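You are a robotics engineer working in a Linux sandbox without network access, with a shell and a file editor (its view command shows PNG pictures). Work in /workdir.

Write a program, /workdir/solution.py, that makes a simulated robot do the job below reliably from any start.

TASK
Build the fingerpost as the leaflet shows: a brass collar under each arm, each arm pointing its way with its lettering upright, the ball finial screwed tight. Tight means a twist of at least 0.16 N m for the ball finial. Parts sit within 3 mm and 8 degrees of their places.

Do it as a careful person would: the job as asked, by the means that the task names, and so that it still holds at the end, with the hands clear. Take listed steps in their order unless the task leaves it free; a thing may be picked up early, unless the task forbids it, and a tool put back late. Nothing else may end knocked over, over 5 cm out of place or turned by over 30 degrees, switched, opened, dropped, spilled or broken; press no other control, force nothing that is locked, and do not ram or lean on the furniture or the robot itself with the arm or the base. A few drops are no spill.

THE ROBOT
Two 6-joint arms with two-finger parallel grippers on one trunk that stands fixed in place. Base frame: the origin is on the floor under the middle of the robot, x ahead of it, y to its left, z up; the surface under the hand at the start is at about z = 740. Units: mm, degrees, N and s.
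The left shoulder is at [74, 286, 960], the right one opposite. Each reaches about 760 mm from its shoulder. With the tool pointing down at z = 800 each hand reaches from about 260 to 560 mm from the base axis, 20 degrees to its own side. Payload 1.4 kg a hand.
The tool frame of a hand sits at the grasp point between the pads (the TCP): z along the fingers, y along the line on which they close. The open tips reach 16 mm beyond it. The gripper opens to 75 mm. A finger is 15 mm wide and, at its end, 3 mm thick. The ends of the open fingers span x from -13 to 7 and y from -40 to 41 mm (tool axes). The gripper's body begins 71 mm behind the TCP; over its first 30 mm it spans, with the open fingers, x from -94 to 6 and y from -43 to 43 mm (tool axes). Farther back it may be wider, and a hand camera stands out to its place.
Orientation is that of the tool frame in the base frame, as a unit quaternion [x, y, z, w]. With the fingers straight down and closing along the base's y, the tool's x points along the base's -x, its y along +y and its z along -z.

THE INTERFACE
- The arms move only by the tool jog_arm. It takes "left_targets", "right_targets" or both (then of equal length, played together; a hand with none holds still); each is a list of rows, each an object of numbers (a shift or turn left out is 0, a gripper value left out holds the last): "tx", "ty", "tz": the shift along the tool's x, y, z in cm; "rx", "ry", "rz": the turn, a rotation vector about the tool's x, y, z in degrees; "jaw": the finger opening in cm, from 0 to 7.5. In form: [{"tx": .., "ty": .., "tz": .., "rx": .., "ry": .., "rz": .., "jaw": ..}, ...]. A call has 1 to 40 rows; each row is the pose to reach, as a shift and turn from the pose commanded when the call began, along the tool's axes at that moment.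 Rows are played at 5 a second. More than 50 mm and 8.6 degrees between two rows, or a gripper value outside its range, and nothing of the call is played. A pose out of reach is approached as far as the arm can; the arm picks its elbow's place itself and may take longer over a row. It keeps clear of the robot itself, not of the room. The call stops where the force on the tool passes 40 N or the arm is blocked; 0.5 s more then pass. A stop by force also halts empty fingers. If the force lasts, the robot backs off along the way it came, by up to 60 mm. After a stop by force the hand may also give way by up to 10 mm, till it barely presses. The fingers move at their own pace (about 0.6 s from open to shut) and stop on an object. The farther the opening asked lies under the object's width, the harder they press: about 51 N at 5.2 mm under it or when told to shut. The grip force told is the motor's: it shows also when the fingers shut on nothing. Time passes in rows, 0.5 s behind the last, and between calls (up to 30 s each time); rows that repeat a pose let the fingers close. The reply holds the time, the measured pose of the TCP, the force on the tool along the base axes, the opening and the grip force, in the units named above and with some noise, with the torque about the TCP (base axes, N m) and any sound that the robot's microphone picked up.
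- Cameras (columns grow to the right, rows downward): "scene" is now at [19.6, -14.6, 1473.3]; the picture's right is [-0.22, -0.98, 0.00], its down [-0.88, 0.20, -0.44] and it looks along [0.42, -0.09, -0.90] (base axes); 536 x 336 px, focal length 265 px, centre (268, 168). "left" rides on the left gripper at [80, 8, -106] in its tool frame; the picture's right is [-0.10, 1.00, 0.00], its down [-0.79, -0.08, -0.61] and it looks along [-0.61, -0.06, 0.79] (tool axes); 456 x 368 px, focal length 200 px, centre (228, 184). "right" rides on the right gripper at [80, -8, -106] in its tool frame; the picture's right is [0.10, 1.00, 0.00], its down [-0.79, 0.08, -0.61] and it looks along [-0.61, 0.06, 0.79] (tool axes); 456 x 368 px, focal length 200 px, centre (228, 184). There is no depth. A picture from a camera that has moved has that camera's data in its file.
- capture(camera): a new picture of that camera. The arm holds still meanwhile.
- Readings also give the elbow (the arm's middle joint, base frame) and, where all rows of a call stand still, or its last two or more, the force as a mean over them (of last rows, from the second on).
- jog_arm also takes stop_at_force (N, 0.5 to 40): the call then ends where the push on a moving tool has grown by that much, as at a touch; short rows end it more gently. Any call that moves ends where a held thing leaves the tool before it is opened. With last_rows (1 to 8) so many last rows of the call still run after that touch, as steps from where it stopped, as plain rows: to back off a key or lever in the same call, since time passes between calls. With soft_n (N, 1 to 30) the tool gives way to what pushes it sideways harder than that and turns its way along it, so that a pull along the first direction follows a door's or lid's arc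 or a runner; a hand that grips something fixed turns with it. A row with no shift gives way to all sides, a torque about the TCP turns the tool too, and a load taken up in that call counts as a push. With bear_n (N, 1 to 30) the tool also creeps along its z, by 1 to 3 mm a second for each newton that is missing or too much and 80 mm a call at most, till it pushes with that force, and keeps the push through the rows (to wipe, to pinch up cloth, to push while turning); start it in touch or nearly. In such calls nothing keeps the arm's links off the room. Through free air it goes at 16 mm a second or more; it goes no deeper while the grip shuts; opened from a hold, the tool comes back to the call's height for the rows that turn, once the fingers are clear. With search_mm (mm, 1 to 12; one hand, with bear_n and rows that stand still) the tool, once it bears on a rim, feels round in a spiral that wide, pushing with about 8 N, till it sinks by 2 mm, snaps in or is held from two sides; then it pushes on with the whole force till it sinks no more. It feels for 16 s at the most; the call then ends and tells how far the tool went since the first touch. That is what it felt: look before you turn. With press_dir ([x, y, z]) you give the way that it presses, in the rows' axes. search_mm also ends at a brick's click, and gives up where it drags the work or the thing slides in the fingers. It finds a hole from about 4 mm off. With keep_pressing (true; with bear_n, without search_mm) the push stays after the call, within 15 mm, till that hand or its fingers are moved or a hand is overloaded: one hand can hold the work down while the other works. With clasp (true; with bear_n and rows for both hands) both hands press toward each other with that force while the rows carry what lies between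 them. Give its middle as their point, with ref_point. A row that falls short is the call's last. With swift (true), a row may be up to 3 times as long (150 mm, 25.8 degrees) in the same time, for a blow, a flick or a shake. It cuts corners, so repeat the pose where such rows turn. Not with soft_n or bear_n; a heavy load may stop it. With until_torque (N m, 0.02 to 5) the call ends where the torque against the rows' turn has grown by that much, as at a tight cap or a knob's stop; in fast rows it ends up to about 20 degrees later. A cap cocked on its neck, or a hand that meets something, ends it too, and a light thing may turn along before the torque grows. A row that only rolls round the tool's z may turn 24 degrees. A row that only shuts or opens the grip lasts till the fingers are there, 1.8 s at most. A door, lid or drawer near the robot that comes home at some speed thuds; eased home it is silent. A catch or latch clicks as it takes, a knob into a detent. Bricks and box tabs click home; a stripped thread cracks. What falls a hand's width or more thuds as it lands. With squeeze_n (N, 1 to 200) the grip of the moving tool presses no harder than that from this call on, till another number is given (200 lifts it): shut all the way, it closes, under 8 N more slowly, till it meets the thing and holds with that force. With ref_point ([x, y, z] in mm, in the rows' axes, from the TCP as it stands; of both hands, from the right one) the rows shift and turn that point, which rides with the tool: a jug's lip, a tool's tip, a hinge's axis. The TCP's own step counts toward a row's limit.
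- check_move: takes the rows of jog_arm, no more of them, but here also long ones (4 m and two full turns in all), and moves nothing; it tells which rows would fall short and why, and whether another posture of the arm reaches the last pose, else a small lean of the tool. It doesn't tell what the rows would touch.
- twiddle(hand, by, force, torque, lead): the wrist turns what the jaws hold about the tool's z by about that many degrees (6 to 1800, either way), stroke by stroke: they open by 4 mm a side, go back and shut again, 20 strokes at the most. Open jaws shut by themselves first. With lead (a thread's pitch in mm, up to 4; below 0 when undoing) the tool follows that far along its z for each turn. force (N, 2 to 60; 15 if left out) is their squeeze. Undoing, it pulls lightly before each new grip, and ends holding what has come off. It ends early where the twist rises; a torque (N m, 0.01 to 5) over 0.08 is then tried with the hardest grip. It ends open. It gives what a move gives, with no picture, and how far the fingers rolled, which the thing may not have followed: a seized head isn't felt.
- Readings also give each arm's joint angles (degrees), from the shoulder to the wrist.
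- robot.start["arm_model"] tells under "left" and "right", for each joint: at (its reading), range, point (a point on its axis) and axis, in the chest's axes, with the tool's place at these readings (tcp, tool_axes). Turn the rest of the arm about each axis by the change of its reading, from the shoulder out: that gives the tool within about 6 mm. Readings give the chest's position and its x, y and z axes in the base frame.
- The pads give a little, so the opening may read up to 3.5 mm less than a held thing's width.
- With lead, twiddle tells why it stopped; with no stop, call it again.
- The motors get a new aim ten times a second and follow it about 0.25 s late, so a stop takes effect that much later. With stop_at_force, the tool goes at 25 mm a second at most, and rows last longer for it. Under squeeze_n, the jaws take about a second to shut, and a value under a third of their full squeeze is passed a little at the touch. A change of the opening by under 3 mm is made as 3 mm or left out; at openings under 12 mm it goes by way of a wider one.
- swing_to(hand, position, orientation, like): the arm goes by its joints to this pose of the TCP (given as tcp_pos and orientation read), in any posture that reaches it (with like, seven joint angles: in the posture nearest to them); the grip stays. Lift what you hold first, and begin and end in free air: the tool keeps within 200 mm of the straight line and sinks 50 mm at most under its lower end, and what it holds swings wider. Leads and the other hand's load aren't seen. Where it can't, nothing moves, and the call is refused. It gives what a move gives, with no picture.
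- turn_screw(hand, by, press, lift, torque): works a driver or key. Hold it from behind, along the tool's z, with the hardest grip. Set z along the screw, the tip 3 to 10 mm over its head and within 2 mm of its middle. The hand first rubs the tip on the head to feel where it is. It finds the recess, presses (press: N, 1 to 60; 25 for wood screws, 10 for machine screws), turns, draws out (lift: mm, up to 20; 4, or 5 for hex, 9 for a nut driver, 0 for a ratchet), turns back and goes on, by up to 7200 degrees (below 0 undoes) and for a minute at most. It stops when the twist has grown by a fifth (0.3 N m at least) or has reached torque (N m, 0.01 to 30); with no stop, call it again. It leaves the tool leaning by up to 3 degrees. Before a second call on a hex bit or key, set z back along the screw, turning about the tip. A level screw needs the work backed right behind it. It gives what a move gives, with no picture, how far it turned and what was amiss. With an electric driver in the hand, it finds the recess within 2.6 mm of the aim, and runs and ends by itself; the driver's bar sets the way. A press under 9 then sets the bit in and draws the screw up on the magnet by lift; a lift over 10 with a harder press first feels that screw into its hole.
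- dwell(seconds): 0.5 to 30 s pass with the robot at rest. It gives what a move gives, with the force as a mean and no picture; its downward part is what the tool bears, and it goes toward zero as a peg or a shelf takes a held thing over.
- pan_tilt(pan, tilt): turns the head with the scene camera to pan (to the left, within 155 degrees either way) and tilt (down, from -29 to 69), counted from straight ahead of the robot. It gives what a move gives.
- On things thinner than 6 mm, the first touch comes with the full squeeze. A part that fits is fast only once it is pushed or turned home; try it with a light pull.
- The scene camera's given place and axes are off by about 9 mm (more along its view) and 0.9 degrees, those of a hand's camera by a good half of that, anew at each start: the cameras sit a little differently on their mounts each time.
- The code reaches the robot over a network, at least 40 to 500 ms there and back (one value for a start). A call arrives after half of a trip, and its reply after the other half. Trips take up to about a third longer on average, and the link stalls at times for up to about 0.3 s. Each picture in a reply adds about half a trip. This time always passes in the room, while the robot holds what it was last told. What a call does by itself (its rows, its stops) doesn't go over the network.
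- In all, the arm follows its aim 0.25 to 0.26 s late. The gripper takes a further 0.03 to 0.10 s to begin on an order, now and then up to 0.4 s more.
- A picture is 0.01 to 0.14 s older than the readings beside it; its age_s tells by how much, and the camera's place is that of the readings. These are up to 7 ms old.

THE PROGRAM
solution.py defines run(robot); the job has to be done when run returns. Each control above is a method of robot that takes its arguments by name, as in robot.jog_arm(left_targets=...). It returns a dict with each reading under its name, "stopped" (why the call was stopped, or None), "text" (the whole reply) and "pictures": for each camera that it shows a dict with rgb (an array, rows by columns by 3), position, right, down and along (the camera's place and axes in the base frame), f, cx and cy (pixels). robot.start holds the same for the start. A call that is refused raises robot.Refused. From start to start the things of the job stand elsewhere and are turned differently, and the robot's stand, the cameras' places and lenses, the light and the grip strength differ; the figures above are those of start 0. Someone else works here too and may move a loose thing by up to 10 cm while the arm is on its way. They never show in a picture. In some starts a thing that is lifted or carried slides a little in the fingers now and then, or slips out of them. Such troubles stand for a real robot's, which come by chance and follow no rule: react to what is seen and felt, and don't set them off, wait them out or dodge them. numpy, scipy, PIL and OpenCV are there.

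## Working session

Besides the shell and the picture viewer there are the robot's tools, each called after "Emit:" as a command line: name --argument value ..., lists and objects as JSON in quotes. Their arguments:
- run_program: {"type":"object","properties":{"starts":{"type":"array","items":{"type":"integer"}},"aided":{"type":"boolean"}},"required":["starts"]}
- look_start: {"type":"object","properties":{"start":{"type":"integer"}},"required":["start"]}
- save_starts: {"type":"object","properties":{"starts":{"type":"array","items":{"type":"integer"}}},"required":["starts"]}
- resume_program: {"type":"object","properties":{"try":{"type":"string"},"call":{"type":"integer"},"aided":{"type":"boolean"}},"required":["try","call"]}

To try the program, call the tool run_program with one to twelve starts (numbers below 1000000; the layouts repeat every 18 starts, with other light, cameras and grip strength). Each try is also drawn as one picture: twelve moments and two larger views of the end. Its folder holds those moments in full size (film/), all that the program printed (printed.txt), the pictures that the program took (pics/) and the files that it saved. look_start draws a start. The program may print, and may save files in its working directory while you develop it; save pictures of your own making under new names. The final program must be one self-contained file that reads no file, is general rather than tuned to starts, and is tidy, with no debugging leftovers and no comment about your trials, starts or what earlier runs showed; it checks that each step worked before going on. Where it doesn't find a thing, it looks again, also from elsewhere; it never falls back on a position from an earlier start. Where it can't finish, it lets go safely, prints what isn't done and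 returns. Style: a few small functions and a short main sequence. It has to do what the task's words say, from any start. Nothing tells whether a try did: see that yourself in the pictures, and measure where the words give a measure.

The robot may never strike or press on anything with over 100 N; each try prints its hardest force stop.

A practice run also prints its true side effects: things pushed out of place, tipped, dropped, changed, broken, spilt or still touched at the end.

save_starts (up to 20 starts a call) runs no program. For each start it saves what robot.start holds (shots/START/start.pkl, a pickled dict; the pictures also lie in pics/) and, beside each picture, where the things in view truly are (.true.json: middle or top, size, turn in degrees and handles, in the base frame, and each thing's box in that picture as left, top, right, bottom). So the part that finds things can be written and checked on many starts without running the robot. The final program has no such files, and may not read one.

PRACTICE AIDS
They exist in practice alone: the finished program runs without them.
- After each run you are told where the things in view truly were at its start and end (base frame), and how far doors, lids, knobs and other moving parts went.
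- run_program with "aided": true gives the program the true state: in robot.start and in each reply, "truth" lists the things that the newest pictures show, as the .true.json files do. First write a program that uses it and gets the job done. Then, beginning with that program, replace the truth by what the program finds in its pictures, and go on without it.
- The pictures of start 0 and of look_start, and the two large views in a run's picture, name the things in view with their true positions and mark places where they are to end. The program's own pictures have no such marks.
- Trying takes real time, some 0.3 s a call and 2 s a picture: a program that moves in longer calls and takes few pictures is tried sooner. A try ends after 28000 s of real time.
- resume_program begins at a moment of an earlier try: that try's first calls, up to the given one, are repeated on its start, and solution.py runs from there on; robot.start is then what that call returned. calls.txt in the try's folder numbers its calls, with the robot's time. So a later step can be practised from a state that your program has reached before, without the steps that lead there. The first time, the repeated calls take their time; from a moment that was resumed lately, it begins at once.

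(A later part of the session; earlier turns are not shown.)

```bash
cd /workdir && cat src/p4_calibrate.py src/p5_plan.py
```

```text
from p3_bench import *
# ---------------------------------------------------------------- calibration

def fingertips(views):
    """The pixels of the open fingers' tips: the highest that stay dark while the hand moves."""
    shades = np.percentile([view.rgb.mean(2) / np.median(view.rgb[:130]) for view in views], 80, axis=0)
    tips = []
    for left in (130, 228):
        patch = shades[120:200, left:left + 100]
        dark = patch < (np.percentile(patch, 4) + np.median(patch[:25])) / 2
        _, labels, stats, _ = cv2.connectedComponentsWithStats(np.uint8(dark))
        rows, columns = np.nonzero(labels == 1 + stats[1:, cv2.CC_STAT_AREA].argmax())
        tips.append((left + columns[rows == rows.min()].mean(), 120 + rows.min()))
    return np.array(tips)


def solve_errors(hand, sightings, foot, spread):
    """Finds the readings' errors and the foot's place from (joints, view, foot as seen); tells if they agree."""
    joints, views, seen = zip(*sightings)
    start, tips, values = foot.pose, fingertips(views), np.zeros(24)
    spreads = np.append(ERROR_SPREAD, [spread, spread, 0.01, 0.01, 0.01, spread / 4])

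    def misfits(values):
        hand.correct(values[:18])
        foot.pose = nudged(start, values[18:])
        for view, pose in zip(views, hand.camera(np.array(joints))):
            view.pose = pose
        fixed = views[0].pixels(apply(hand.links(joints[0])[-1], grid([6.5], (-39, 39), [15])))
        return np.append(edge_misfits(views, matches, foot.pose), fixed - tips)

    first_matches = [edge_matches(view, part, (), 3) for view, part in zip(views, seen)]
    matches = first_matches
    for scales in ((30, 15, 8, 4, 2), (2, 1.5), (1.5, 1.5)):
        worth = np.concatenate([match[3] * 12 / (len(match[3]) + 40) for match in matches] + [[2] * 4])
        values = solve(misfits, worth, values, spreads, scales)
        misfits(values)
        matches = [edge_matches(view, foot, (), 3) for view in views]
    worst = max(np.median(abs(edge_misfits([view], [match], foot.pose))) for view, match in zip(views, first_matches))
    dbg('calibrated', hand.name, 'worst %.2f' % worst, 'chi %.1f' % norm(values / spreads), hand.error, error=foot)  # dev
    return worst < 2.5 and norm(values / spreads) < 6.5


def varied(joints, count):
    """The indices of postures that differ much from each other, in the order of the wrist's roll."""
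    chosen = [RANDOM.integers(len(joints))]
    while len(chosen) < count:
        chosen.append(norm((joints[:, None] - joints[chosen]) * (2, 1, 1, 1, 1, 0.7), axis=2).min(1).argmax())
    return sorted(set(chosen), key=lambda index: joints[index, 5])


def calibrate(bench, hand, foot, spread):
    """Looks at the foot from many postures to learn where the hand and its camera truly are."""
    sightings = []
    bench.park(bench.other(hand))
    poses, _ = bench.vantages(hand, foot.middle, leaning(HEADINGS, range(-10, 41, 10)),
                              [(30, 0, 120), (60, 0, 110), (50, 0, 180)], bench.things(hand))
    joints = hand.joints_for(poses)
    easy = (joints[:, 2] > 38) & (hand.strain(poses) < 0.3) & (abs(joints[:, 5]) < 85)
    if easy.sum() < 8:
        raise Trouble('no places to look at the foot from')
    for index in varied(joints[easy], 8):
        hand.travel(poses[easy][index], bench.things(hand))
        view = hand.look()
        guesses = nudged(foot.pose, RANDOM.normal(0, 1, (1500, 6)) * [20, 20, 8, 0, 0, 4])
        seen = Thing('foot', likeliest(view, 'foot', guesses, np.array([5, 5, 5, 1.5, 1.5, 2]))[1])
        share = fit([view], seen, [10, 10, 10, 5, 5, 5], reaches=(6, 4, 3, 2, 2))
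        dbg('cal', hand.joints, round(share, 2), step_to(foot.pose, seen.pose))  # dev
        if share > 0.5:
            sightings.append((hand.joints, view, seen))
    save('cal', views=[s[1] for s in sightings], joints=[s[0] for s in sightings], seen=[s[2] for s in sightings], mount=hand.mount, foot=foot)  # dev
    hand.calibrated = len(sightings) > 4 and solve_errors(hand, sightings, foot, spread)
    if not hand.calibrated:
        hand.correct(np.zeros(18))
        raise Trouble('the pictures of the foot do not agree')
    plates = sum(likeness(view, 'foot', foot.pose @ twins('foot')) for _, view, _ in sightings)
    foot.pose = foot.pose @ twins('foot')[np.argmax(plates)]


def get_bearings(bench):
    """Calibrates both hands and the head on the foot, and finds all the parts."""
    bench.fixed = []
    bench.survey()
    foot = bench.loose[0]
    for hand, spread in zip(bench.hands, (15, 2)):
        calibrate(bench, hand, foot, spread)
    bench.head_error += at(foot.pose) - at(bench.spot(bench.overview(), 'foot').pose)
    dbg('head error', bench.head_error)  # dev
    if norm(bench.head_error) > 50:
        bench.head_error = np.zeros(3)
        raise Trouble('the foot has moved')
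    bench.fixed = []
    bench.survey()
from p4_calibrate import *
# ---------------------------------------------------------------- choosing grips

SPARE, LIFT = 22, 45  # the opening beyond a part's width; the height of the way down to it


class Grips:
    """The ways to hold a part: tool poses in its frame, openings, and the costs of taking and of fitting it so."""

    def __init__(self, kind):
        around, sides = np.arange(-180, 180, 5), range(0, 360, 90)
        blade, across = grid((45, 75, 100), [0], [0]), leaning((0, 180), around)
        families = {  # width, points held, turns, depth of the point between the fingers, fit for building
            'foot': [(38, 33 * Z, leaning(sides, range(0, 41, 5)), 5, True)],
            'post': [(12, -135 * Z, leaning(sides, around), depth, True) for depth in (6, 12)],
            'collar': [(26, 0 * Z, leaning(HEADINGS, around), 13.5, True)],
            'finial': [(32, 0 * Z, leaning(HEADINGS, around), 6, True)],
        }.get(kind, [(24, 0 * Z, across, 6, True), (12, blade, across, 6, False),
                     (26, blade, turn(X, 90) @ across, 7, False)])
        rows = [(pad, depth, width + SPARE, building) for width, points, turns, depth, building in families
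                for pad in products(frame(points), turns)]
        self.pads, self.depths, self.openings, building = map(np.array, zip(*rows))
        self.kind, self.poses = kind, self.pads @ frame(-X - np.outer(self.depths, Z))
        self.taking = np.where(self.fitting(self.poses, self.openings), 0, np.inf)
        lean = np.degrees(np.arccos(np.clip(-self.poses[:, 2, 2], -1, 1)))
        best = {'post': 72, 'foot': 20}.get(kind, 30)
        suits = building & (self.poses[:, 2, 0] <= 0.01) & (abs(lean - best) < 21)
        self.building = np.where(suits, self.taking + ((lean - best) / 15) ** 2, np.inf)

    def fitting(self, poses, openings):
        """Which grips keep the hand clear of the part itself."""
        return clearance(poses, hand_spheres(openings.max()), [Thing(self.kind, np.eye(4))]) > 5

    def add_awkward(self, pose, efforts_at, count=40000):
        """Adds grips askew, at the very tips or with little play, for a part that can't be taken otherwise."""
        index = RANDOM.choice(np.flatnonzero((pose @ self.poses)[:, 2, 2] < -0.45), count)
        turns = RANDOM.normal(0, 1, (count, 3)) * (20, 4, 20)
        depths, narrow = RANDOM.uniform(self.depths[index], 13.5), RANDOM.integers(0, 2, count)
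        heights = RANDOM.uniform(0, 5 * (self.kind in ARMS), count)
        tools = raised(pose @ self.pads[index] @ frame(rotation=turns) @ frame(-X - np.outer(depths, Z)), heights)
        skews = (norm(turns[:, ::2], axis=1) / 14) ** 2 * (self.kind != 'finial')
        costs = skews + (depths - self.depths[index]) ** 2 / 25 + 2 * narrow
        openings, poses = self.openings[index] - 10 * narrow, inv(pose) @ tools
        totals = costs + efforts_at(tools, openings).min(0)
        best = np.argsort(totals)[:min(250, np.isfinite(totals).sum())]
        best = best[self.fitting(poses[best], openings[best])] if len(best) else best
        self.poses, self.openings = np.vstack([self.poses, poses[best]]), np.append(self.openings, openings[best])
        self.taking, self.building = np.append(self.taking, costs[best]), np.append(self.building, best + np.inf)


def efforts(bench, tools, openings, things, level=TABLE, rise=LIFT):
    """For each hand and tool pose, the cost of gripping there after coming down by `rise`."""
    costs = np.full((2, len(tools)), np.inf)
    for opening in np.unique(openings):
        narrow, wide = hand_spheres(opening - 12), hand_spheres(opening)
        tips, body = np.vstack([narrow[narrow[:, 3] < 5], wide[wide[:, 3] < 5]]), wide[wide[:, 3] >= 5]
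        above = np.flatnonzero((openings == opening) & (tools[:, 2, 2] < 0))
        above = above[headroom(tools[above], body) > level - TABLE + 5]
        above = above[headroom(tools[above], tips) > level - TABLE - 0.5]
        for number, hand in enumerate(bench.hands if len(above) else ()):
            strain = hand.strain(raised(tools[above, None], np.array([0, rise]))).max(1)
            index, strain = above[np.isfinite(strain)], strain[np.isfinite(strain)]
            if len(index):
                forearms = hand.links(hand.joints_for(tools[index]))[2]
                wider = np.min([clearance(tools[index], body, things), clearance(forearms, FOREARM, things),
                                clearance(raised(tools[index], rise), body, things),
                                2 * (headroom(tools[index], body) + TABLE - level)], 0)
                gaps = np.minimum(clearance(tools[index], tips, things), wider / 2 - 1)
                costs[number, index] = np.where(gaps > 0.5, strain + 5 * np.exp(-abs(gaps) / 3), np.inf)
    return costs


def resting_places(bench, thing, count=40):
    """Some poses in which a part could be put down on the bare table."""
    stances = {'foot': [((0, 0, 0), 0)], 'finial': LYING['finial']}.get(thing.kind) or LYING[thing.kind][:1]
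    if thing.kind in ARMS and thing.pose[2, 2] < 0.7:
        stances = stances + [((0, -90, 0), 12)]
    near, far = bench.room
    places = [place for place in grid(np.arange(near[0] + 70, 580, 20), np.arange(near[1], far[1], 20), [TABLE])
              if bench.level(place) == TABLE]
    poses = []
    for rotation, height in stances:
        stance = frame(height * Z, rotation)
        centred = frame(-Thing(thing.kind, stance).middle * (1, 1, 0)) @ stance
        some = frame(places, np.outer(RANDOM.uniform(0, 360, len(places)), Z)) @ centred
        spheres = part_spheres(thing.kind, np.eye(4))
        spread = apply(some, spheres[:, :3])[..., :2]
        room = np.minimum(clearance(some, spheres, bench.things(but=thing)),
                          np.minimum(spread - near, far - spread).min((1, 2)) + 15)
        poses += [some[i] for i in np.argsort(RANDOM.uniform(0, 20, len(some)) - room)[:count] if room[i] > 15]
    return poses


def plan(bench, thing, goals, rise):
    """The next move on a part's way to a goal: hand, grip, opening, target, and whether that is the goal.

    Where no grip suits both ends, the way leads by resting places on the table.
    """
    grips, things = Grips(thing.kind), bench.things(but=thing)

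    def efforts_here(tools, openings):
        return efforts(bench, tools, openings, things, bench.level(thing.middle))

    def costs_at(poses, extra, rise=LIFT):
        costs, usable = np.full((len(poses), 2, len(extra)), np.inf), np.isfinite(extra)
        for cost, pose in zip(costs, poses):
            tools = pose @ grips.poses[usable]
            cost[:, usable] = extra[usable] + efforts(bench, tools, grips.openings[usable], things, rise=rise)
        return costs

    whim = bench.retrying * RANDOM.normal(0, 0.7, 3)  # after a trouble, another grip may do better
    grips.taking = grips.taking + abs(grips.poses[:, :3, 2] @ whim)
    taking = grips.taking + efforts_here(thing.pose @ grips.poses, grips.openings)
    if taking.min() > 2 or thing.kind == 'finial' and thing.pose[2, 2] < 0.7:
        grips.add_awkward(thing.pose, efforts_here)
        taking = grips.taking + efforts_here(thing.pose @ grips.poses, grips.openings)
    targets, costs = list(goals), costs_at(goals, grips.building, rise)
    if np.min(taking + costs) > 7:
        rests = resting_places(bench, thing)
        staging, onward = costs_at(rests, grips.taking / 10), costs.min(0)
        for _ in range(2):
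            via_rests = staging + (5 + (staging + onward).min((1, 2)))[:, None, None]
            onward = np.minimum(onward, via_rests.min(0))
        far = norm(at(np.array(rests)) - at(thing.pose), axis=1) / 300
        targets, costs = targets + rests, np.concatenate([costs, via_rests + far[:, None, None]])
    if not np.isfinite(np.min(taking + costs)):
        raise Trouble(f'no way to take the {thing.kind} part')
    target, hand, grip = np.unravel_index(np.argmin(taking + costs), costs.shape)
    dbg('plan', thing.kind, 'hand', hand, 'cost %.1f' % np.min(taking + costs), 'take %.1f/%.1f' % (taking[hand, grip], grips.taking[grip]), 'w', grips.openings[grip], 'final' if target < len(goals) else 'stage', at(targets[target]), 'q', bench.hands[hand].joints_for(thing.pose @ grips.poses[grip]).round(), bench.hands[hand].joints_for(targets[target] @ grips.poses[grip]).round())  # dev
    return bench.hands[hand], grips.poses[grip], grips.openings[grip], targets[target], target < len(goals)
```

```bash
cd /workdir && cat src/p6_steps.py src/p7_main.py
```

```text
from p5_plan import *
# ---------------------------------------------------------------- taking and putting down

def approach(bench, hand, thing, grip, opening):
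    """Brings the open fingers round a part, after a last look from just above it."""
    bench.park(bench.other(hand))
    hand.travel(raised(thing.pose @ grip, LIFT), bench.things(hand))
    hand.release = opening
    hand.jaw(opening)
    hand.settle(raised(thing.pose @ grip, LIFT - 10), 3)
    seen, view = Thing(thing.kind, thing.pose), hand.look()
    share = measure([view], seen, [3.5, 3.5, 1, 0.5, 0.5, 2], bench.built, at(thing.pose @ grip))
    dbg('pregrasp', thing.kind, round(share, 2), 'like %.2f' % likeness(view, thing.kind, seen.pose[None])[0], step_to(thing.pose, seen.pose), error=seen, view=view)  # dev
    if share < 0.5:
        raise Trouble(f'the {thing.kind} part is not where it was')
    thing.pose = seen.pose
    hand.settle(raised(thing.pose @ grip, 16), 1.5)
    hand.settle(thing.pose @ grip, 1, 3)
    dbg('  grip', step_to(hand.pose, thing.pose @ grip), hand.force)  # dev
    if norm(at(hand.pose) - at(thing.pose @ grip)) > 9:
        raise Trouble(f'the fingers do not get round the {thing.kind} part')


def pick(bench, hand, thing, grip, opening):
    approach(bench, hand, thing, grip, opening)
    hand.jaw(0)
    if hand.opening < 6:
        raise Trouble(f'the fingers missed the {thing.kind} part')
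    bench.loose.remove(thing)
    hand.held, hand.source = Thing(thing.kind, inv(grip)), thing.pose
    hand.settle(raised(hand.pose, LIFT), 8, 3)
    dbg('  lifted', hand.opening, hand.force)  # dev


def inspect(hand):
    """Measures how the part lies in the fingers."""
    view, seen = hand.look(), Thing(hand.held.kind, hand.held.pose)
    view.pose = inv(hand.pose) @ view.pose
    share = measure([view], seen, [2, 1, 2, 0.7, 5, 0.7], pivot=8 * Z)
    dbg('  inspect', round(share, 2), step_to(hand.held.pose, seen.pose))  # dev
    if share > 0.4:
        hand.held = seen


def let_go(hand):
    """Opens the fingers and draws them back."""
    hand.held = None
    hand.jaw(hand.release)
    hand.release = None
    hand.move(hand.pose @ frame(-50 * Z))


def put(bench, hand, target):
    """Sets the held part down on the table."""
    hand.travel(hand.holding_at(raised(target, LIFT)), bench.things(hand))
    if hand.held.kind == 'finial' or target[2, 0] > 0.7:
        inspect(hand)
    hand.settle(hand.holding_at(raised(target, 10)), 2, 3)
    hand.move(hand.holding_at(raised(target, -4)), 4)
    dbg('  put', step_to(hand.load.pose, target), hand.force)  # dev
    bench.loose.append(Thing(hand.held.kind, target))
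    let_go(hand)


def take(bench, kind, goals, rise=LIFT):
    """Takes a part with a grip that suits one of the goals; gives the hand and that goal."""
    for _ in range(5):
        thing = bench.find(kind)
        hand, grip, opening, target, is_goal = plan(bench, thing, goals, rise)
        pick(bench, hand, thing, grip, opening)
        if is_goal:
            return hand, target
        put(bench, hand, target)
    raise Trouble(f'the {kind} part does not come to lie within reach')


# ---------------------------------------------------------------- fitting parts together

HOVER, GUIDED = 22, 50  # how far above its socket a part is measured, and how far down the post it is led


def side_views(bench, hand, point):
    """Two pictures of the point under the held part, about at right angles; the other hand helps."""
    watcher, views = bench.other(hand), []
    turns = products(leaning(HEADINGS, range(35, 86, 10)), turn(Z, (-90, 0, 90)))
    lowered = [Thing(thing.kind, raised(thing.pose, -30)) for thing in (Thing('hand', hand.pose), hand.load)]
    poses, strain = bench.vantages(watcher, point, turns, grid([55], [0], (55, 90, 130, 180)),
                                   bench.things(watcher) + lowered)
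    rays = point - at(poses @ watcher.mount)
    ways, slopes = np.radians(yaw_of(rays)), -rays[:, 2] / norm(rays, axis=1)
    eyes, own_eye, screens = point - rays, at(hand.pose @ hand.mount), [Thing('hand', hand.pose), hand.load]
    around = point + grid((-14, 14), (-14, 14), (-10, 10))
    costs = (strain + norm(rays, axis=1) / 80 + 10 * (slopes - 0.4) ** 2
             + 4 * np.mean([hidden(eyes, spot, screens) for spot in around], 0))
    if hand.held.kind == 'post' or hidden(point - grid([0], [0], (0, 10, 20)), own_eye, [hand.load]).mean() > 0.5:
        pairs = costs + costs[:, None] + 6 * np.cos(ways - ways[:, None]) ** 2
        chosen = np.unravel_index(pairs.argmin(), pairs.shape)
    else:
        chosen = [np.argmin(costs + 6 * np.cos(ways - np.radians(yaw_of(point - own_eye))) ** 2)]
    for index in chosen:
        watcher.travel(poses[index], bench.things(watcher))
        views.append(watcher.look())
        views[-1].cover(fingers(hand.opening) + [BODY], hand.pose, 3)
    dbg('  views', *[(round(np.degrees(ways[i])), round(norm(rays[i])), round(float(costs[i]), 1)) for i in chosen], 'own', yaw_of(point - at(hand.pose @ hand.mount)).round())  # dev
    return views if len(views) == 2 else views + [hand.look()]


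def align(bench, hand, base, point):
    """Measures the held part against the base, whose socket is at the point; gives the correction."""
    views, part, above = side_views(bench, hand, point), hand.load, frame(point + HOVER * Z)
    save('align', views=views, part=part, base=base, point=point, built=bench.built, tool=hand.pose)  # dev
    others = [thing for thing in bench.built if thing is not base]
    for view in views:
        seen = Thing(base.kind, base.pose)
        share = measure([view], seen, [3.5, 3.5, 2, 0.7, 0.7, 3], others + [part], point)
        dbg('  base', base.kind, round(share, 2), step_to(frame(point), seen.pose @ inv(base.pose) @ frame(point)))  # dev
        if share < 0.35:
            raise Trouble(f'the {base.kind} part is not where it was')
        view.pose = frame(point - apply(seen.pose @ inv(base.pose), point[None])[0]) @ view.pose
    share = measure(views, part, [4, 4, 3, 2.5, 2.5, 2.5], bench.built, at(above))
    step = step_to(above, part.pose @ inv(hand.load.pose) @ above)
    dbg('  part', part.kind, round(share, 2), step, rel=(part, base))  # dev
    if share < 0.35:
        raise Trouble(f'the {part.kind} part is not seen in the fingers')
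    hand.held.pose = inv(hand.pose) @ part.pose
    return step


def wiggle(depth):
    """Steps that press down by the depth while circling and rocking a little."""
    phases = np.linspace(0, 4 * np.pi, 13)[1:]
    east, north = 2 * np.sin(phases / 4) * [np.cos(phases), np.sin(phases)]
    return np.c_[east, north, -np.minimum(2 * phases, depth), 0 * east, 0 * east, 1.5 * north]


def enter(bench, hand, base, socket, rim):
    """Lowers the held part until it has sunk past the pose in which it would rest on the socket's rim."""
    kind = hand.held.kind
    hover = 12 if kind == 'finial' else HOVER  # a finial that has caught lifts the post with it
    hand.travel(hand.holding_at(raised(rim, HOVER + 8)), bench.things(hand))
    presses = 0
    for attempt in range(7):
        hand.settle(hand.holding_at(raised(rim, hover)), 1.5, 3)
        step = align(bench, hand, base, socket)
        if attempt < 2 and max(norm(step[:3]) / 7, norm(step[3:]) / 4) > 1:
            continue
        aim = hand.holding_at(nudged(rim, RANDOM.normal(0, 0.25 * presses, 6) * (1, 1, 0, 0, 0, 3)))
        for height in (17, 13, 10, 7, 4, 2, 0)[2 * (hover < HOVER):]:
            hand.move(raised(aim, height))
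        dbg('  at rim', step_to(rim, hand.load.pose), hand.force)  # dev
        hand.source = None if kind == 'finial' else hand.source
        hand.trace(nudged(hand.pose, wiggle(10), socket))
        dbg('  pressed', step_to(rim, hand.load.pose), hand.force)  # dev
        if at(rim)[2] - at(hand.load.pose)[2] > (1.8 - 0.4 * presses if kind == 'finial' else 4):
            hand.source = None
            return bench.park(bench.other(hand))
        presses += 1
        hand.trace(raised(hand.pose, np.linspace(0, hover + 4, 4)[1:]))
    raise Trouble(f'the {kind} part does not go on')


def fit_on(bench, part):
    """Takes a part, enters it at its socket and leads it toward its seat; gives the hand."""
    index, height = {'post': (0, BOSS), 'finial': (-1, POST_TOP + STUD)}.get(part.kind, (1, POST_TOP))
    base, socket = bench.built[index], at(bench.built[0].pose) + height * Z
    rim = raised(part.pose, socket[2] - corners_of(part.kind)[:, 2].min() - at(part.pose)[2])
    depth = min(at(rim)[2] - at(part.pose)[2], GUIDED)
    hand, goal = take(bench, part.kind, raised(rim, -depth) @ twins(part.kind), depth + HOVER + 8)
    enter(bench, hand, base, socket, raised(goal, depth))
    if part.kind != 'finial':
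        hand.move(hand.holding_at(goal), 6)
        dbg('  lowered', step_to(goal, hand.load.pose), hand.force)  # dev
    return hand


def sits(bench, part):
    """Tells by looks from the side whether the part is on the fingerpost, in its place."""
    for hand in sorted(bench.hands, key=lambda hand: norm(at(hand.pose) - at(part.pose))):
        seen, view = Thing(part.kind, part.pose), bench.look_at(hand, at(part.pose), 70, 50)
        share = measure([view], seen, [2.5, 2.5, 3, 0.7, 0.7, 3], bench.built)
        looks = 0.25 if part.kind == 'post' else likeness(view, part.kind, seen.pose[None])[0]
        dbg('  seat', part.kind, round(share, 2), round(looks, 2), step_to(part.pose, seen.pose), error=seen, view=view)  # dev
        if share + looks > 0.85:
            return True
    return False


# ---------------------------------------------------------------- screwing the finial on

STROKE, PITCH, SQUEEZE = 105, 1, 23  # at this squeeze the fingers slip at about twice the twist asked for


def clockwise(pose, ball, angle):
    return nudged(pose, np.outer(np.linspace(0, -angle, 15), (0, 0, 0, 0, 0, 1)), ball)


def easiest_arc(hand, ball):
    """The tool's poses along the easiest stroke round the ball."""
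    starts = products(frame(ball), leaning(HEADINGS, (30, 35, 40)), frame(-X - 6 * Z))
    arcs = clockwise(starts[:, None], ball, STROKE)
    return arcs[np.argmin(hand.strain(arcs).max(1) - starts[:, 2, 0])]


def stroke(hand, arc, grip=True):
    """Goes back to the arc's start with open fingers, grips and turns; gives the twist at its end."""
    hand.jaw(hand.release)
    hand.trace(arc[np.argmin(norm(step_to(hand.pose, arc)[:, 3:], axis=1))::-1])
    hand.settle(arc[0], 1.5, 3)
    if grip:
        hand.jaw(0, SQUEEZE)
        if hand.opening < 24:
            raise Trouble('the finial is not on the stud')
    hand.trace(arc[1:])
    dbg('  stroke', hand.opening, hand.moment.round(2).tolist(), hand.force, step_to(arc[-1], hand.pose))  # dev
    return hand.moment[2]


def screw(hand, ball, seat):
    """Turns the finial down until, in two strokes running, its twist is well over what the job asks."""
    arc = easiest_arc(hand, ball)
    twists = [stroke(hand, arc, grip=False)]
    for count in range(1, 36):
        sunk = np.clip(ball[2] - seat[2], 0, count * PITCH * STROKE / 360)
        twists.append(stroke(hand, raised(arc, -sunk)))
        if count > 1 and min(twists[-2:]) > np.median(twists[:-2]) + 0.2:
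            return
    raise Trouble('the finial does not get tight')
from p6_steps import *
# ---------------------------------------------------------------- the steps of the leaflet

def place_foot(bench):
    """Sets the foot where both hands reach the top of the post."""
    foot = next(thing for thing in bench.loose if thing.kind == 'foot')
    ideal = np.array([max(385, bench.room[0][0] + 60), 0, TABLE])
    places = frame(ideal + grid(range(0, 41, 10), range(-80, 81, 10), [0]))
    room = clearance(places, part_spheres('foot', np.eye(4)) + (0, 0, 0, 20), bench.things(but=foot))
    best = places[np.argmax(np.minimum(room, 15) - norm(at(places) - ideal, axis=1) / 3)]
    put(bench, *take(bench, 'foot', best @ twins('foot')))
    foot = bench.find('foot')
    if norm(at(foot.pose) - at(best)) > 20:
        raise Trouble('the foot is not where it was put')
    bench.loose.remove(foot)
    bench.built.append(foot)


def add_part(bench, kind, height, way=0):
    """Fits the post, a collar or an arm; after a trouble it may have slid to its place already."""
    part = bench.expect(kind, height, way)
    if not (bench.retrying and sits(bench, part)):
        let_go(fit_on(bench, part))
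        if not sits(bench, part):
            raise Trouble(f'the {kind} part is not in its place')
    bench.count_in(part)


def add_finial(bench):
    finial = bench.expect('finial', POST_TOP + 26.5)
    if bench.retrying and sits(bench, finial):
        hand, seen = bench.right, Thing('finial', raised(finial.pose, 3))
        approach(bench, hand, seen, inv(seen.pose) @ easiest_arc(hand, at(seen.pose))[0], 32 + SPARE)
        ball = at(seen.pose)
    else:
        hand = fit_on(bench, finial)
        ball = at(hand.load.pose)
        rest = (yaw_of(hand.pose[:3, 2]) - yaw_of(easiest_arc(hand, ball)[-1, :3, 2]) + 180) % 360 - 180
        hand.trace(clockwise(hand.pose, ball, np.clip(rest, 10, STROKE)))
        hand.held = None
    screw(hand, ball, at(finial.pose))
    let_go(hand)
    if not sits(bench, finial):
        raise Trouble('the finial is not in its place')
    bench.count_in(finial)


def leaflet():
    """The steps in their order: a name, a function and its arguments."""
    steps = [('find the parts', get_bearings), ('place the foot', place_foot),
             ('fit the post', add_part, 'post', POST_TOP)]
    for tier, (colour, way) in enumerate(ARMS.items()):
        steps += [(f'fit the collar under the {colour} arm', add_part, 'collar', BOSS + TIER * tier + 6),
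                  (f'fit the {colour} arm', add_part, colour, BOSS + TIER * tier + 25, way)]
    return steps + [('screw the finial tight', add_finial), ('move the hands clear', Bench.park)]


# ---------------------------------------------------------------- the main sequence

def free_hands(bench):
    """After a trouble: a part still in the fingers goes back to where it lay, and the hands back off."""
    for hand in sorted(bench.hands, key=lambda hand: bool(hand.held)):
        if hand.held:
            hand.jaw(0)
        if hand.held and hand.opening > 6 and hand.source is not None:
            bench.park(bench.other(hand))
            if hand.gaps(hand.joints[None], bench.things(hand))[0] < 15:
                hand.settle(raised(hand.pose, 30), 5, 3)
            put(bench, hand, hand.source)
        elif hand.release:
            let_go(hand)


def insist(bench, name, step, *arguments):
    """Does a step; after a trouble it looks at everything anew and tries again. Tells whether it is done."""
    for attempt in range(6):
        bench.retrying = attempt > 0
        try:
            if bench.retrying:
                free_hands(bench)
                if bench.built:
                    bench.follow_foot()
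                bench.survey()
            step(bench, *arguments)
            return True
        except Trouble as trouble:
            dbg('TROUBLE', name, trouble)  # dev
            print(f'{name}: {trouble}')
    return False


def withdraw(bench):
    """Lets go of what is still held and moves the hands clear, as far as that can be done."""
    for action in (free_hands, free_hands, Bench.park):
        try:
            action(bench)
        except Trouble as trouble:
            print(f'while withdrawing: {trouble}')


def run(robot):
    bench, steps = Bench(robot), leaflet()
    bench, steps = dev_start(bench, steps)  # dev
    while steps and insist(bench, *steps[0]):
        steps.pop(0)
        checkpoint(bench, len(steps))  # dev
    if steps:
        withdraw(bench)
        print('Not done:', ', '.join(step[0] for step in steps))
    else:
        print('The fingerpost is built.')
```

```bash
cd /workdir && cat dev/harness.py dev/build.py dev/ed.py dev/pic.py dev/show.py; ls runs | tail -20
```

```text
"""dev only: truth comparison, logging, checkpoints"""
import builtins,time,os,copy
from truth import *
def out(*a):
    with open('log.txt','a') as f: print(*a,file=f)
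class Spy:
    def __init__(s,robot): s._r=robot; s.start=robot.start; s.Refused=robot.Refused; s.n=0; s.t=0; s.truth=[]; s.last=None; s.was={}; s.pics=[]
    def moved(s):
        for t in s.raw:
            n=t['name']; c=np.array(t['centre'],float)
            if 'collar' in n and 'tray' not in n or t.get('size') is None: continue
            now=(c,t['yaw'],t['tilt']); o=s.was.get(n)
            if o is None: s.was[n]=now
            elif c[2]<775 and o[0][2]<775 and (norm(c-o[0])>4 or 'tray' in n and abs(o[1]-t['yaw'])>1.5): out('      [%d] MOVED %s'%(s.n,n),o,'->',now); s.was[n]=now
            elif c[2]>=775 or o[0][2]>=775: s.was[n]=now
    def __getattr__(s,k):
        f=getattr(s._r,k)
        def g(**a):
            r=f(**a); s.n+=1; s.t=r.get('time',s.t)
            if 'truth' in r and k=='capture': T=r['truth']; s.raw=T if isinstance(T,list) else T['things']; s.truth=things_of(s.raw); s.moved()
            if k=='capture': s.pics.append((s.n,a['camera'],r['pictures'][a['camera']]))
            else:
                s.last=r
                x=[l for l in r['text'].split('\n') if l and not l.startswith(('stops so far','left_','right_','left joints','right joints','time','chest','head'))]
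                if x and not (k=='check_move' and 'short' not in r['text']): out('      [%d] %s'%(s.n,' | '.join(x)[:200]))
            del s.pics[:-3]
            return r
        return g
SPY=[None]; OFF=[np.zeros(3)]; SAVED=[0]
def true_of(t):
    c=[u for u in SPY[0].truth if u.kind==t.kind]
    return min(c,key=lambda u:norm(u.middle-t.middle)) if c else None
def err(t):
    u=true_of(t)
    if u is None: return ''
    d=t.middle-u.middle; ax=2 if t.kind in('post','finial') else 0
    a=np.degrees(np.arccos(np.clip(t.pose[:3,ax]@u.pose[:3,ax],-1,1)))
    return 'ERR %s'%(d-OFF[0])+('' if t.kind in('collar','finial','tray') else ' %.1f'%a)
def save(tag,**k):
    for v in k.values():
        for w in (v if isinstance(v,list) else [v]):
            if hasattr(w,'shades'): w.shades={}
    def small(v):
        if isinstance(v,list): return [small(w) for w in v]
        if hasattr(v,'shades'): w=copy.copy(v); w.rgb=np.float16(v.rgb); w.neutral=(np.dstack([-np.diff(np.log(v.rgb+.05)),np.log(v.rgb+.05).max(2)])-v.tints)[0,0]; w.tints=None; w.free=np.uint8(v.free); return w.__dict__
        if hasattr(v,'kind'): return (v.kind,v.pose)
        return v
    os.makedirs('d',exist_ok=True); SAVED[0]+=1
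    pickle.dump({a:small(b) for a,b in dict(k,truth=SPY[0].truth).items()},open('d/%04d_%s.pkl'%(SPY[0].n,tag),'wb'))
def dbg(*a,error=None,view=None,rel=None):
    if rel and true_of(rel[0]) and true_of(rel[1]): a=a+('REL',(rel[0].middle-rel[1].middle)-(true_of(rel[0]).middle-true_of(rel[1]).middle),'true',(at(true_of(rel[0]).pose)-at(true_of(rel[1]).pose)))
    if a[0]=='calibrated' and a[1]=='right' and true_of(error): OFF[0]=error.middle-true_of(error).middle; a=a+('OFF',OFF[0])
    out('%4d %4.0fs'%(SPY[0].n,SPY[0].t),*a,err(error) if error is not None else '')
    if view is not None: save(a[0].strip(),view=view,thing=error)
builtins.dbg=dbg; builtins.save=save
def checkpoint(bench,tag):
    r=bench.robot; bench.robot=None
    for h in bench.hands: h.robot=None
    pickle.dump((bench,r.start,OFF[0],r.n),open('cp_%s.pkl'%tag,'wb')); bench.robot=r
    for h in bench.hands: h.robot=r
    dbg('CHECKPOINT',tag,'cpu %.0f'%time.process_time())
def restore(robot,f):
    bench,st,OFF[0],n=pickle.load(open(f,'rb')); r=SPY[0]=Spy(robot); r.start=st; r.n=n; bench.robot=r
    rep=r.dwell(seconds=.5)
    for h in bench.hands: h.robot=r; h.note(rep)
    return bench
def spy(robot): SPY[0]=Spy(robot); return SPY[0]

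RESUME=[None]
def dev_start(bench,steps):
    if RESUME[0]:
        f,n=RESUME[0]; return restore(bench.robot,'/workdir/runs/%s/cp_%s.pkl'%(f,n)),steps[len(steps)-n:]
    bench.robot=spy(bench.robot)
    for h in bench.hands: h.robot=bench.robot
    return bench,steps
builtins.dev_start=dev_start; builtins.checkpoint=checkpoint
import glob,re
out=[]
for f in sorted(glob.glob('/workdir/src/p[0-9]_*.py')):
    L=[l for l in open(f).read().rstrip('\n').split('\n') if not l.endswith('# dev') and not re.match(r'from p\d_',l)]
    out.append('\n'.join(L))
open('/workdir/dev/final.py','w').write('\n\n\n'.join(out)+'\n')
def sub(f,a,b):
    f='/workdir/src/'+f; s=open(f).read(); assert s.count(a)==1,(f,a,s.count(a)); open(f,'w').write(s.replace(a,b))
def between(f,a,z,b):
    "replace from a up to (not including) z; z=None: to the end"
    f='/workdir/src/'+f; s=open(f).read(); assert s.count(a)==1,(f,a,s.count(a)); i=s.index(a); j=len(s) if z is None else s.index(z,i+len(a)); open(f,'w').write(s[:i]+b+s[j:])
from show import *
from p2_hand import camera_pose
def loadpic(f):
    j=json.load(open(f.replace('.png','.json'))); j=dict(j); j['rgb']=cv2.imread(f)[...,::-1].copy(); return j
def picview(f):
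    p=loadpic(f); cam=f.split('_')[-1][:-4]; import os
    return View(p,camera_pose(p),loadpic(os.path.dirname(f)+'/000_%s.png'%cam))
def unview(d):
    v=View.__new__(View); v.__dict__.update(d); v.rgb=np.float32(v.rgb); v.free=np.float32(v.free); v.tints=tints(v.rgb)-v.neutral; v.shades={}; return v
def load(f):
    d=pickle.load(open(f,'rb'))
    def big(v):
        if isinstance(v,list): return [big(w) for w in v]
        if isinstance(v,dict) and 'rgb' in v: return unview(v)
        if isinstance(v,tuple) and len(v)==2 and isinstance(v[0],str): return Thing(*v)
        return v
    return {k:big(v) for k,v in d.items()}
def cpload(run,tag):
    import p3_bench
    b,st,off,n=pickle.load(open('/workdir/runs/%s/cp_%s.pkl'%(run,tag),'rb')); b.start=st; b.off=off; return b
def calview(b,f,opening=75):
    p=loadpic(f); h=b.hands[int('left' in f)]; h.read_pose=camera_pose(p)@inv(h.mount)
    v=View(p,h.camera(h.joints),b.start['pictures'][h.name]); v.cover(fingers(opening)+[BODY],h.pose,3); return v
from truth import *
from p1_vision import *
def draw(view,things,s=2,col=(0,255,0),im=None,gam=.7):
    if im is None: im=cv2.resize((255*np.clip(view.rgb[...,::-1]*(0.6+0.4*view.free[...,None]),0,1)**gam).astype('u1'),None,fx=s,fy=s,interpolation=cv2.INTER_CUBIC)
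    for t in things:
        P=edge_matches(view,t,[],2)[0]
        for x,y in (view.pixels(apply(t.pose,P))+.5)*s-.5: cv2.circle(im,(int(round(x)),int(round(y))),0 if s<4 else 1,col,-1)
    return im
def crop(view,things,r=45,s=4,centre=None,text='',**k):
    im=draw(view,things,s,**k); c=view.pixels((at(things[0].pose) if centre is None else centre)[None])[0]
    im=cv2.getRectSubPix(im,(2*r*s,2*r*s),tuple(float(v) for v in np.clip((c+.5)*s,0,2000))); cv2.putText(im,text,(2,12),0,.45,(0,255,255),1); return im
def sheet(ims,cols,f='/workdir/dev/m0.png'):
    ims=list(ims)
    while len(ims)%cols: ims.append(ims[0]*0)
    cv2.imwrite(f,np.vstack([np.hstack(ims[i:i+cols]) for i in range(0,len(ims),cols)]))
025_start5
026_start0
026_start16
026_start3
026_start5
027_start3
028_start0
029_start0
030_start1
030_start12
030_start14
030_start16
030_start2
030_start4
030_start5
030_start6
030_start7
030_start8
031_start16
031_start5
```

Emit:
run_program --starts '[5,16]' --aided true

```text
start 5: the program ran to its end; ended at 1342 s after 831 calls; force stops 0; side effects: none; picture: runs/032_start5/film.png
truly, at the start (base frame, mm): iron signpost foot middle [446.0, 21.0, 762.0], turned 11.0 degrees; square post middle [388.0, -240.0, 758.0], turned 90.0 degrees; brass collar middle [321.0, -320.0, 750.0], turned -163.0 degrees; blue sign arm middle [445.0, 369.0, 757.0], turned -90.0 degrees; brass collar middle [298.0, -370.0, 750.0], turned 90.0 degrees; yellow sign arm middle [271.0, 371.0, 757.0], turned -90.0 degrees; brass collar middle [388.0, -310.0, 750.0], turned 90.0 degrees; green sign arm middle [552.0, 235.0, 753.0], turned -151.0 degrees; brass collar middle [388.0, -370.0, 750.0], turned 90.0 degrees; red sign arm middle [329.0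, 370.0, 757.0], turned -90.0 degrees; brass collar middle [543.0, -173.0, 746.0], turned -5.0 degrees; white sign arm middle [387.0, 370.0, 757.0], turned -90.0 degrees; ball finial middle [579.0, -346.0, 755.0], turned -10.0 degrees; collar tray middle [388.0, -305.0, 746.0], turned -90.0 degrees; sign arm tray middle [387.0, 369.0, 746.0], turned -90.0 degrees; orange t-shirt middle [547.0, -590.0, 775.0], its own corners (two of the hem, then the upper outer ends) [[466.0, -585.0, 742.0], [542.0, -567.0, 741.0], [563.0, -688.0, 741.0], [486.0, -517.0, 743.0]], the middle of its top edge [639.0, -643.0, 742.0], 17% lying open
truly, at the end (base frame, mm): iron signpost foot middle [382.0, 0.0, 762.0], turned 0.0 degrees; brass collar middle [381.0, 0.0, 942.0], turned 170.0 degrees; yellow sign arm middle [323.0, 4.0, 847.0], turned 177.0 degrees; green sign arm middle [377.0, -59.0, 885.0], turned -94.0 degrees; red sign arm middle [440.0, -4.0, 923.0], turned -5.0 degrees; white sign arm middle [322.0, 4.0, 961.0], turned 176.0 degrees; ball finial middle [381.0, 0.0, 996.0], turned -175.0 degrees; sign arm tray middle [388.0, 369.0, 746.0], turned -90.0 degrees; collar tray middle [389.0, -305.0, 746.0], turned -90.0 degrees; orange t-shirt middle [547.0, -590.0, 775.0], its own corners (two of the hem, then the upper outer ends) [[466.0, -585.0, 742.0], [542.0, -567.0, 741.0], [563.0, -688.0, 741.0], [486.0, -517.0, 743.0]], the middle of its top edge [639.0, -643.0, 742.0], 17% lying open
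The fingerpost is built.

start 16: the program ran to its end; ended at 1761 s after 1132 calls; force stops 0; side effects: none; picture: runs/032_start16/film.png
truly, at the start (base frame, mm): iron signpost foot middle [462.0, -4.0, 762.0], turned -12.0 degrees; square post middle [452.0, -193.0, 758.0], turned 93.0 degrees; brass collar middle [334.0, -37.0, 746.0], turned 78.0 degrees; blue sign arm middle [490.0, 409.0, 757.0], turned -101.0 degrees; brass collar middle [369.0, -328.0, 750.0], turned 93.0 degrees; yellow sign arm middle [319.0, 443.0, 757.0], turned -101.0 degrees; brass collar middle [456.0, -263.0, 750.0], turned 93.0 degrees; green sign arm middle [562.0, 380.0, 757.0], turned 75.0 degrees; brass collar middle [459.0, -323.0, 750.0], turned 93.0 degrees; red sign arm middle [376.0, 432.0, 757.0], turned -101.0 degrees; brass collar middle [537.0, -105.0, 746.0], turned 95.0 degrees; white sign arm middle [433.0, 420.0, 757.0], turned -101.0 degrees; ball finial middle [594.0, -341.0, 759.0], turned 44.0 degrees; collar tray middle [456.0, -258.0, 746.0], turned -87.0 degrees; sign arm tray middle [433.0, 419.0, 746.0], turned -101.0 degrees
truly, at the end (base frame, mm): iron signpost foot middle [493.0, 79.0, 762.0], turned 0.0 degrees; square post middle [493.0, 79.0, 869.0], turned 90.0 degrees; blue sign arm middle [552.0, 80.0, 809.0], turned 1.0 degrees; brass collar middle [369.0, -328.0, 750.0], turned 93.0 degrees; yellow sign arm middle [434.0, 79.0, 847.0], turned -179.0 degrees; green sign arm middle [493.0, 21.0, 885.0], turned -90.0 degrees; brass collar middle [493.0, 80.0, 904.0], turned 164.0 degrees; red sign arm middle [446.0, 244.0, 811.0], turned 180.0 degrees; white sign arm middle [434.0, 420.0, 757.0], turned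 -102.0 degrees; ball finial middle [594.0, -341.0, 759.0], turned 29.0 degrees; sign arm tray middle [433.0, 419.0, 746.0], turned -101.0 degrees; orange t-shirt middle [597.0, -540.0, 775.0], its own corners (two of the hem, then the upper outer ends) [[516.0, -535.0, 742.0], [592.0, -517.0, 741.0], [613.0, -638.0, 741.0], [536.0, -467.0, 743.0]], the middle of its top edge [689.0, -593.0, 742.0], 17% lying open; collar tray middle [456.0, -258.0, 746.0], turned -87.0 degrees
fit the post: the foot part is not where it was
fit the collar under the green arm: the post part is not where it was
fit the collar under the green arm: the post part is not where it was
fit the red arm: stopped in row 1 (left hand): the held thing left the tool; the commanded pose is now the measured one
fit the red arm: no red part in sight
fit the red arm: no red part in sight
fit the red arm: no red part in sight
fit the red arm: no red part in sight
fit the red arm: no red part in sight
Not done: fit the red arm, fit the collar under the white arm, fit the white arm, screw the finial tight, move the hands clear
```

```bash
cd /workdir && cat runs/032_start16/log.txt | cut -c1-220 | grep -v "^ *[0-9]* *[0-9]*s cal \|spot" | sed -n 1,400p | awk 'NR<60 || /TROUBLE|MOVED|CHECK|\[[0-9]+\] /' | head -150
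```

```text
  31   36s calibrated right worst 0.89 chi 3.0 [-0.   1.3 -0.2  4.2  0.9 -1.3 -0.  -0.   1.8  0.  -1.1 -0.  -4.5  3.1  1.   0.1  0.2  0.2] OFF [ 0.6  5.1 -0. ] ERR [0. 0. 0.] 1.4
  59   64s calibrated left worst 0.65 chi 3.1 [-0.4  1.3 -0.2 -2.1 -1.8 -0.6 -1.2  0.7  2.7 -0.  -1.2  0.1  0.2 -1.9 -0.6  0.2 -0.2  0. ] ERR [ 1.2 -2.9 -0. ] 1.1
  64   72s head error [ 3.7 -1.2 -0. ] 
  66   74s CHECKPOINT 14 cpu 20 
  70   88s locate foot 30 0.78 0.84 ERR [ 0.5 -1.1  0.1] 1.6
  70   88s plan foot hand 1 cost 0.1 take 0.1/0.0 w 60 final [425.  60. 740.] q [-36.  56.  55.  53.  -5. -21.] [-33.  43.  80.  42.  -9. -32.] 
  78  103s pregrasp foot 0.78 like 0.80 [-0.6 -2.5  0.7 -0.1  0.1  0.4] ERR [-0.  -3.6  0.8] 1.2
  80  106s   grip [ 0.5 -0.3  0.6 -0.1  0.1 -0. ] [-8.5  6.3  1. ] 
  84  111s   lifted 37.9 [ -1.7   1.7 -15.8] 
  84  111s     route 25 2 2 [14. 20.] 
  90  119s   put [-4.1  0.8 -4.2  0.4  0.6 -0.2] [ -2.6   1.7 -13.5] 
      [95] MOVED iron signpost foot (array([462.,  -4., 762.]), -12.0, 0) -> (array([428.,  57., 762.]), 0.0, 0)
  95  124s locate foot 30 0.73 0.89 ERR [-1.5 -2.   0.8] 0.4
  95  124s CHECKPOINT 13 cpu 22 
  95  124s     route 25 3 2 [-23.7  40. ] 
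 100  133s locate post 30 0.78 0.95 ERR [-0.5  0.8 -0.1] 1.0
 106  139s   stud [[0.7, 0.71], [0.79, 0.7]] [ 3.7 -1.3 -1.4 -0.   0.1 -0.2] ERR [ 1.2 -0.8 -0.2] 1.0
 106  139s   beside tray 0.61 ERR [-10.3  -3.4   1.2]
 106  139s   beside rests 0.47 
 106  139s   beside collar 0.95 ERR [-2.8 -0.2 -1.6]
 106  139s plan post hand 0 cost 0.4 take 0.2/0.0 w 34 final [427.   60.  974.8] q [14. 57. 60. 73. -5. 12.] [ 30.  38. 105. -30. -58. -22.] 
 111  144s pregrasp post 0.91 like 0.71 [-3.3 -2.8  0.4 -0.   0.  -0.4] ERR [-2.1 -2.9  0.2] 1.3
 114  148s   grip [-0.1  0.3  0.5 -0.2  0.   0.3] [-4.1 -1.3  1.7] 
 117  151s   lifted 11.5 [ 0.3  0.5 -2.2] 
 117  151s     route 25 3 3 [27.5 29.9] 
 124  164s     route 25 4 2 [40.  24.9] 
      [128] MOVED iron signpost foot (array([428.,  57., 762.]), 0.0, 0) -> (array([494.,  86., 762.]), 3.0, 0)
 128  172s   views (-92, 197, 2.8) (-4, 163, 3.1) own 93.0 
 128  172s   base foot 0.89 [ 1.7 -4.3 -2.1  0.1 -0.4 -0.3] 
 128  172s   base foot 0.14 [-0.6 -3.7 -0.2 -0.1  0.1  0.9] 
 128  172s TROUBLE fit the post the foot part is not where it was 
 131  178s     route 25 1 2 [21.4 28.1] 
 137  187s   put [-1.3 -0.7 -0.2 -0.2  0.1  0.1] [ 5.8  0.5 -1.1] 
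 147  202s follow foot 0.85 [-0.4  1.8  0.2  0.2  0.3 -1.9] ERR [ 0.1 -0.5  0.2] 0.9
 155  221s   seat post 0.34 0.25 [ 2.1  3.5  3.3  0.2 -0.   0.4] ERR [ 44.1 281.3 114.3] 90.0
 161  232s   seat post 0.41 0.25 [-1.8  1.5  0.6  0.   0.  -0.6] ERR [ 40.2 279.1 111.6] 90.0
 164  237s locate post 30 0.85 0.88 ERR [ 0.5 -1.5  0.4] 1.4
 170  245s   stud [[0.89, 0.89], [0.91, 0.86]] [-1.9 -5.2 -0.1 -0.  -0.2 -0.2] ERR [-1.1 -2.1  0.9] 1.1
 170  245s   beside tray 0.79 ERR [-8.2 -5.   0.1]
 170  245s   beside rests 0.59 
 170  245s   beside rests 0.67 
 170  245s   beside collar 0.92 ERR [-1.8 -2.  -1. ]
 170  245s plan post hand 0 cost 0.6 take 0.6/0.3 w 34 final [494.6  90.6 974. ] q [14. 57. 60. 73. -4. 13.] [ 55.  47.  87. -24.  49.  22.] 
 175  251s pregrasp post 0.98 like 0.70 [-0.2 -2.   0.3  0.1  0.  -0.4] ERR [-1.3 -3.4  1.2] 1.5
 179  255s   grip [-0.2  0.4  0.4  0.1  0.1  0.2] [1.8 0.  1.4] 
 182  258s   lifted 11.5 [ 3.5  1.8 -2.3] 
 182  258s     route 25 25 3 [28.8 29.9] 
 190  273s     route 25 6 2 [34.7 31.6] 
 193  279s   views (-92, 237, 3.9) (-24, 237, 3.9) own 6.0 
 193  279s   base foot 0.9 [-0.2 -6.  -0.3  0.  -0.3  0.3] 
 193  279s   base foot 0.83 [ 1.2 -5.7 -0.5 -0.  -0.2  1. ] 
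 193  279s   part post 0.84 [-5.6  0.3 -0.9 -0.2  1.7  0.6] REL [-0.6 -1.6  0.7] true [  2.7   2.2 283.9] 
 200  286s   at rim [-0.3 -0.3 -1.   0.1 -0.1 -0.1] [-0.1  0.9  0.1] 
 201  289s   pressed [ -0.8   0.3 -10.3  -0.4  -0.4  -0.4] [-0.3  0.3  0.2] 
 201  289s     route 25 2 2 [27.7 40. ] 
 204  295s   lowered [ 0.3 -0.8  0.5 -0.1  0.   0.1] [-0.9 -0.4  0.3] 
 206  298s     route 25 9 2 [13.1 40. ] 
 209  303s   seat post 0.85 0.25 [ 1.9 -1.1  0.5  0.1  0.4  0.5] ERR [ 1.1 -0.4  0.5] 0.4
 209  303s CHECKPOINT 12 cpu 38 
      [250] heard: thud
 254  372s CHECKPOINT 11 cpu 41 
      [273] the left forearm leant on something, up to 5 N
      [280] MOVED iron signpost foot (array([494.,  86., 762.]), 3.0, 0) -> (array([493.,  79., 762.]), 0.0, 0)
      [280] MOVED blue sign arm (array([490., 409., 757.]), -101.0, 0) -> (array([356., 162., 753.]), -73.0, 0)
      [348] heard: thud
 352  497s CHECKPOINT 10 cpu 53 
      [421] heard: thud
 425  598s CHECKPOINT 9 cpu 63 
 484  684s CHECKPOINT 8 cpu 70 
 508  715s TROUBLE fit the collar under the green arm the post part is not where it was 
 565  802s TROUBLE fit the collar under the green arm the post part is not where it was 
 639  915s CHECKPOINT 7 cpu 90 
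      [668] MOVED green sign arm (array([562., 380., 757.]), 75.0, 0) -> (array([486., 186., 753.]), 1.0, 0)
 724 1029s CHECKPOINT 6 cpu 105 
 764 1083s CHECKPOINT 5 cpu 109 
      [781] stopped in row 1 (left hand): the held thing left the tool; the commanded pose is now the measured one
 781 1108s TROUBLE fit the red arm stopped in row 1 (left hand): the held thing left the tool; the commanded pose is now the measured one 
      [788] MOVED red sign arm (array([376., 432., 757.]), -101.0, 0) -> (array([404., 427., 754.]), -102.0, 90)
 874 1265s TROUBLE fit the red arm no red part in sight 
 939 1394s TROUBLE fit the red arm no red part in sight 
1005 1517s TROUBLE fit the red arm no red part in sight 
1068 1642s TROUBLE fit the red arm no red part in sight 
```

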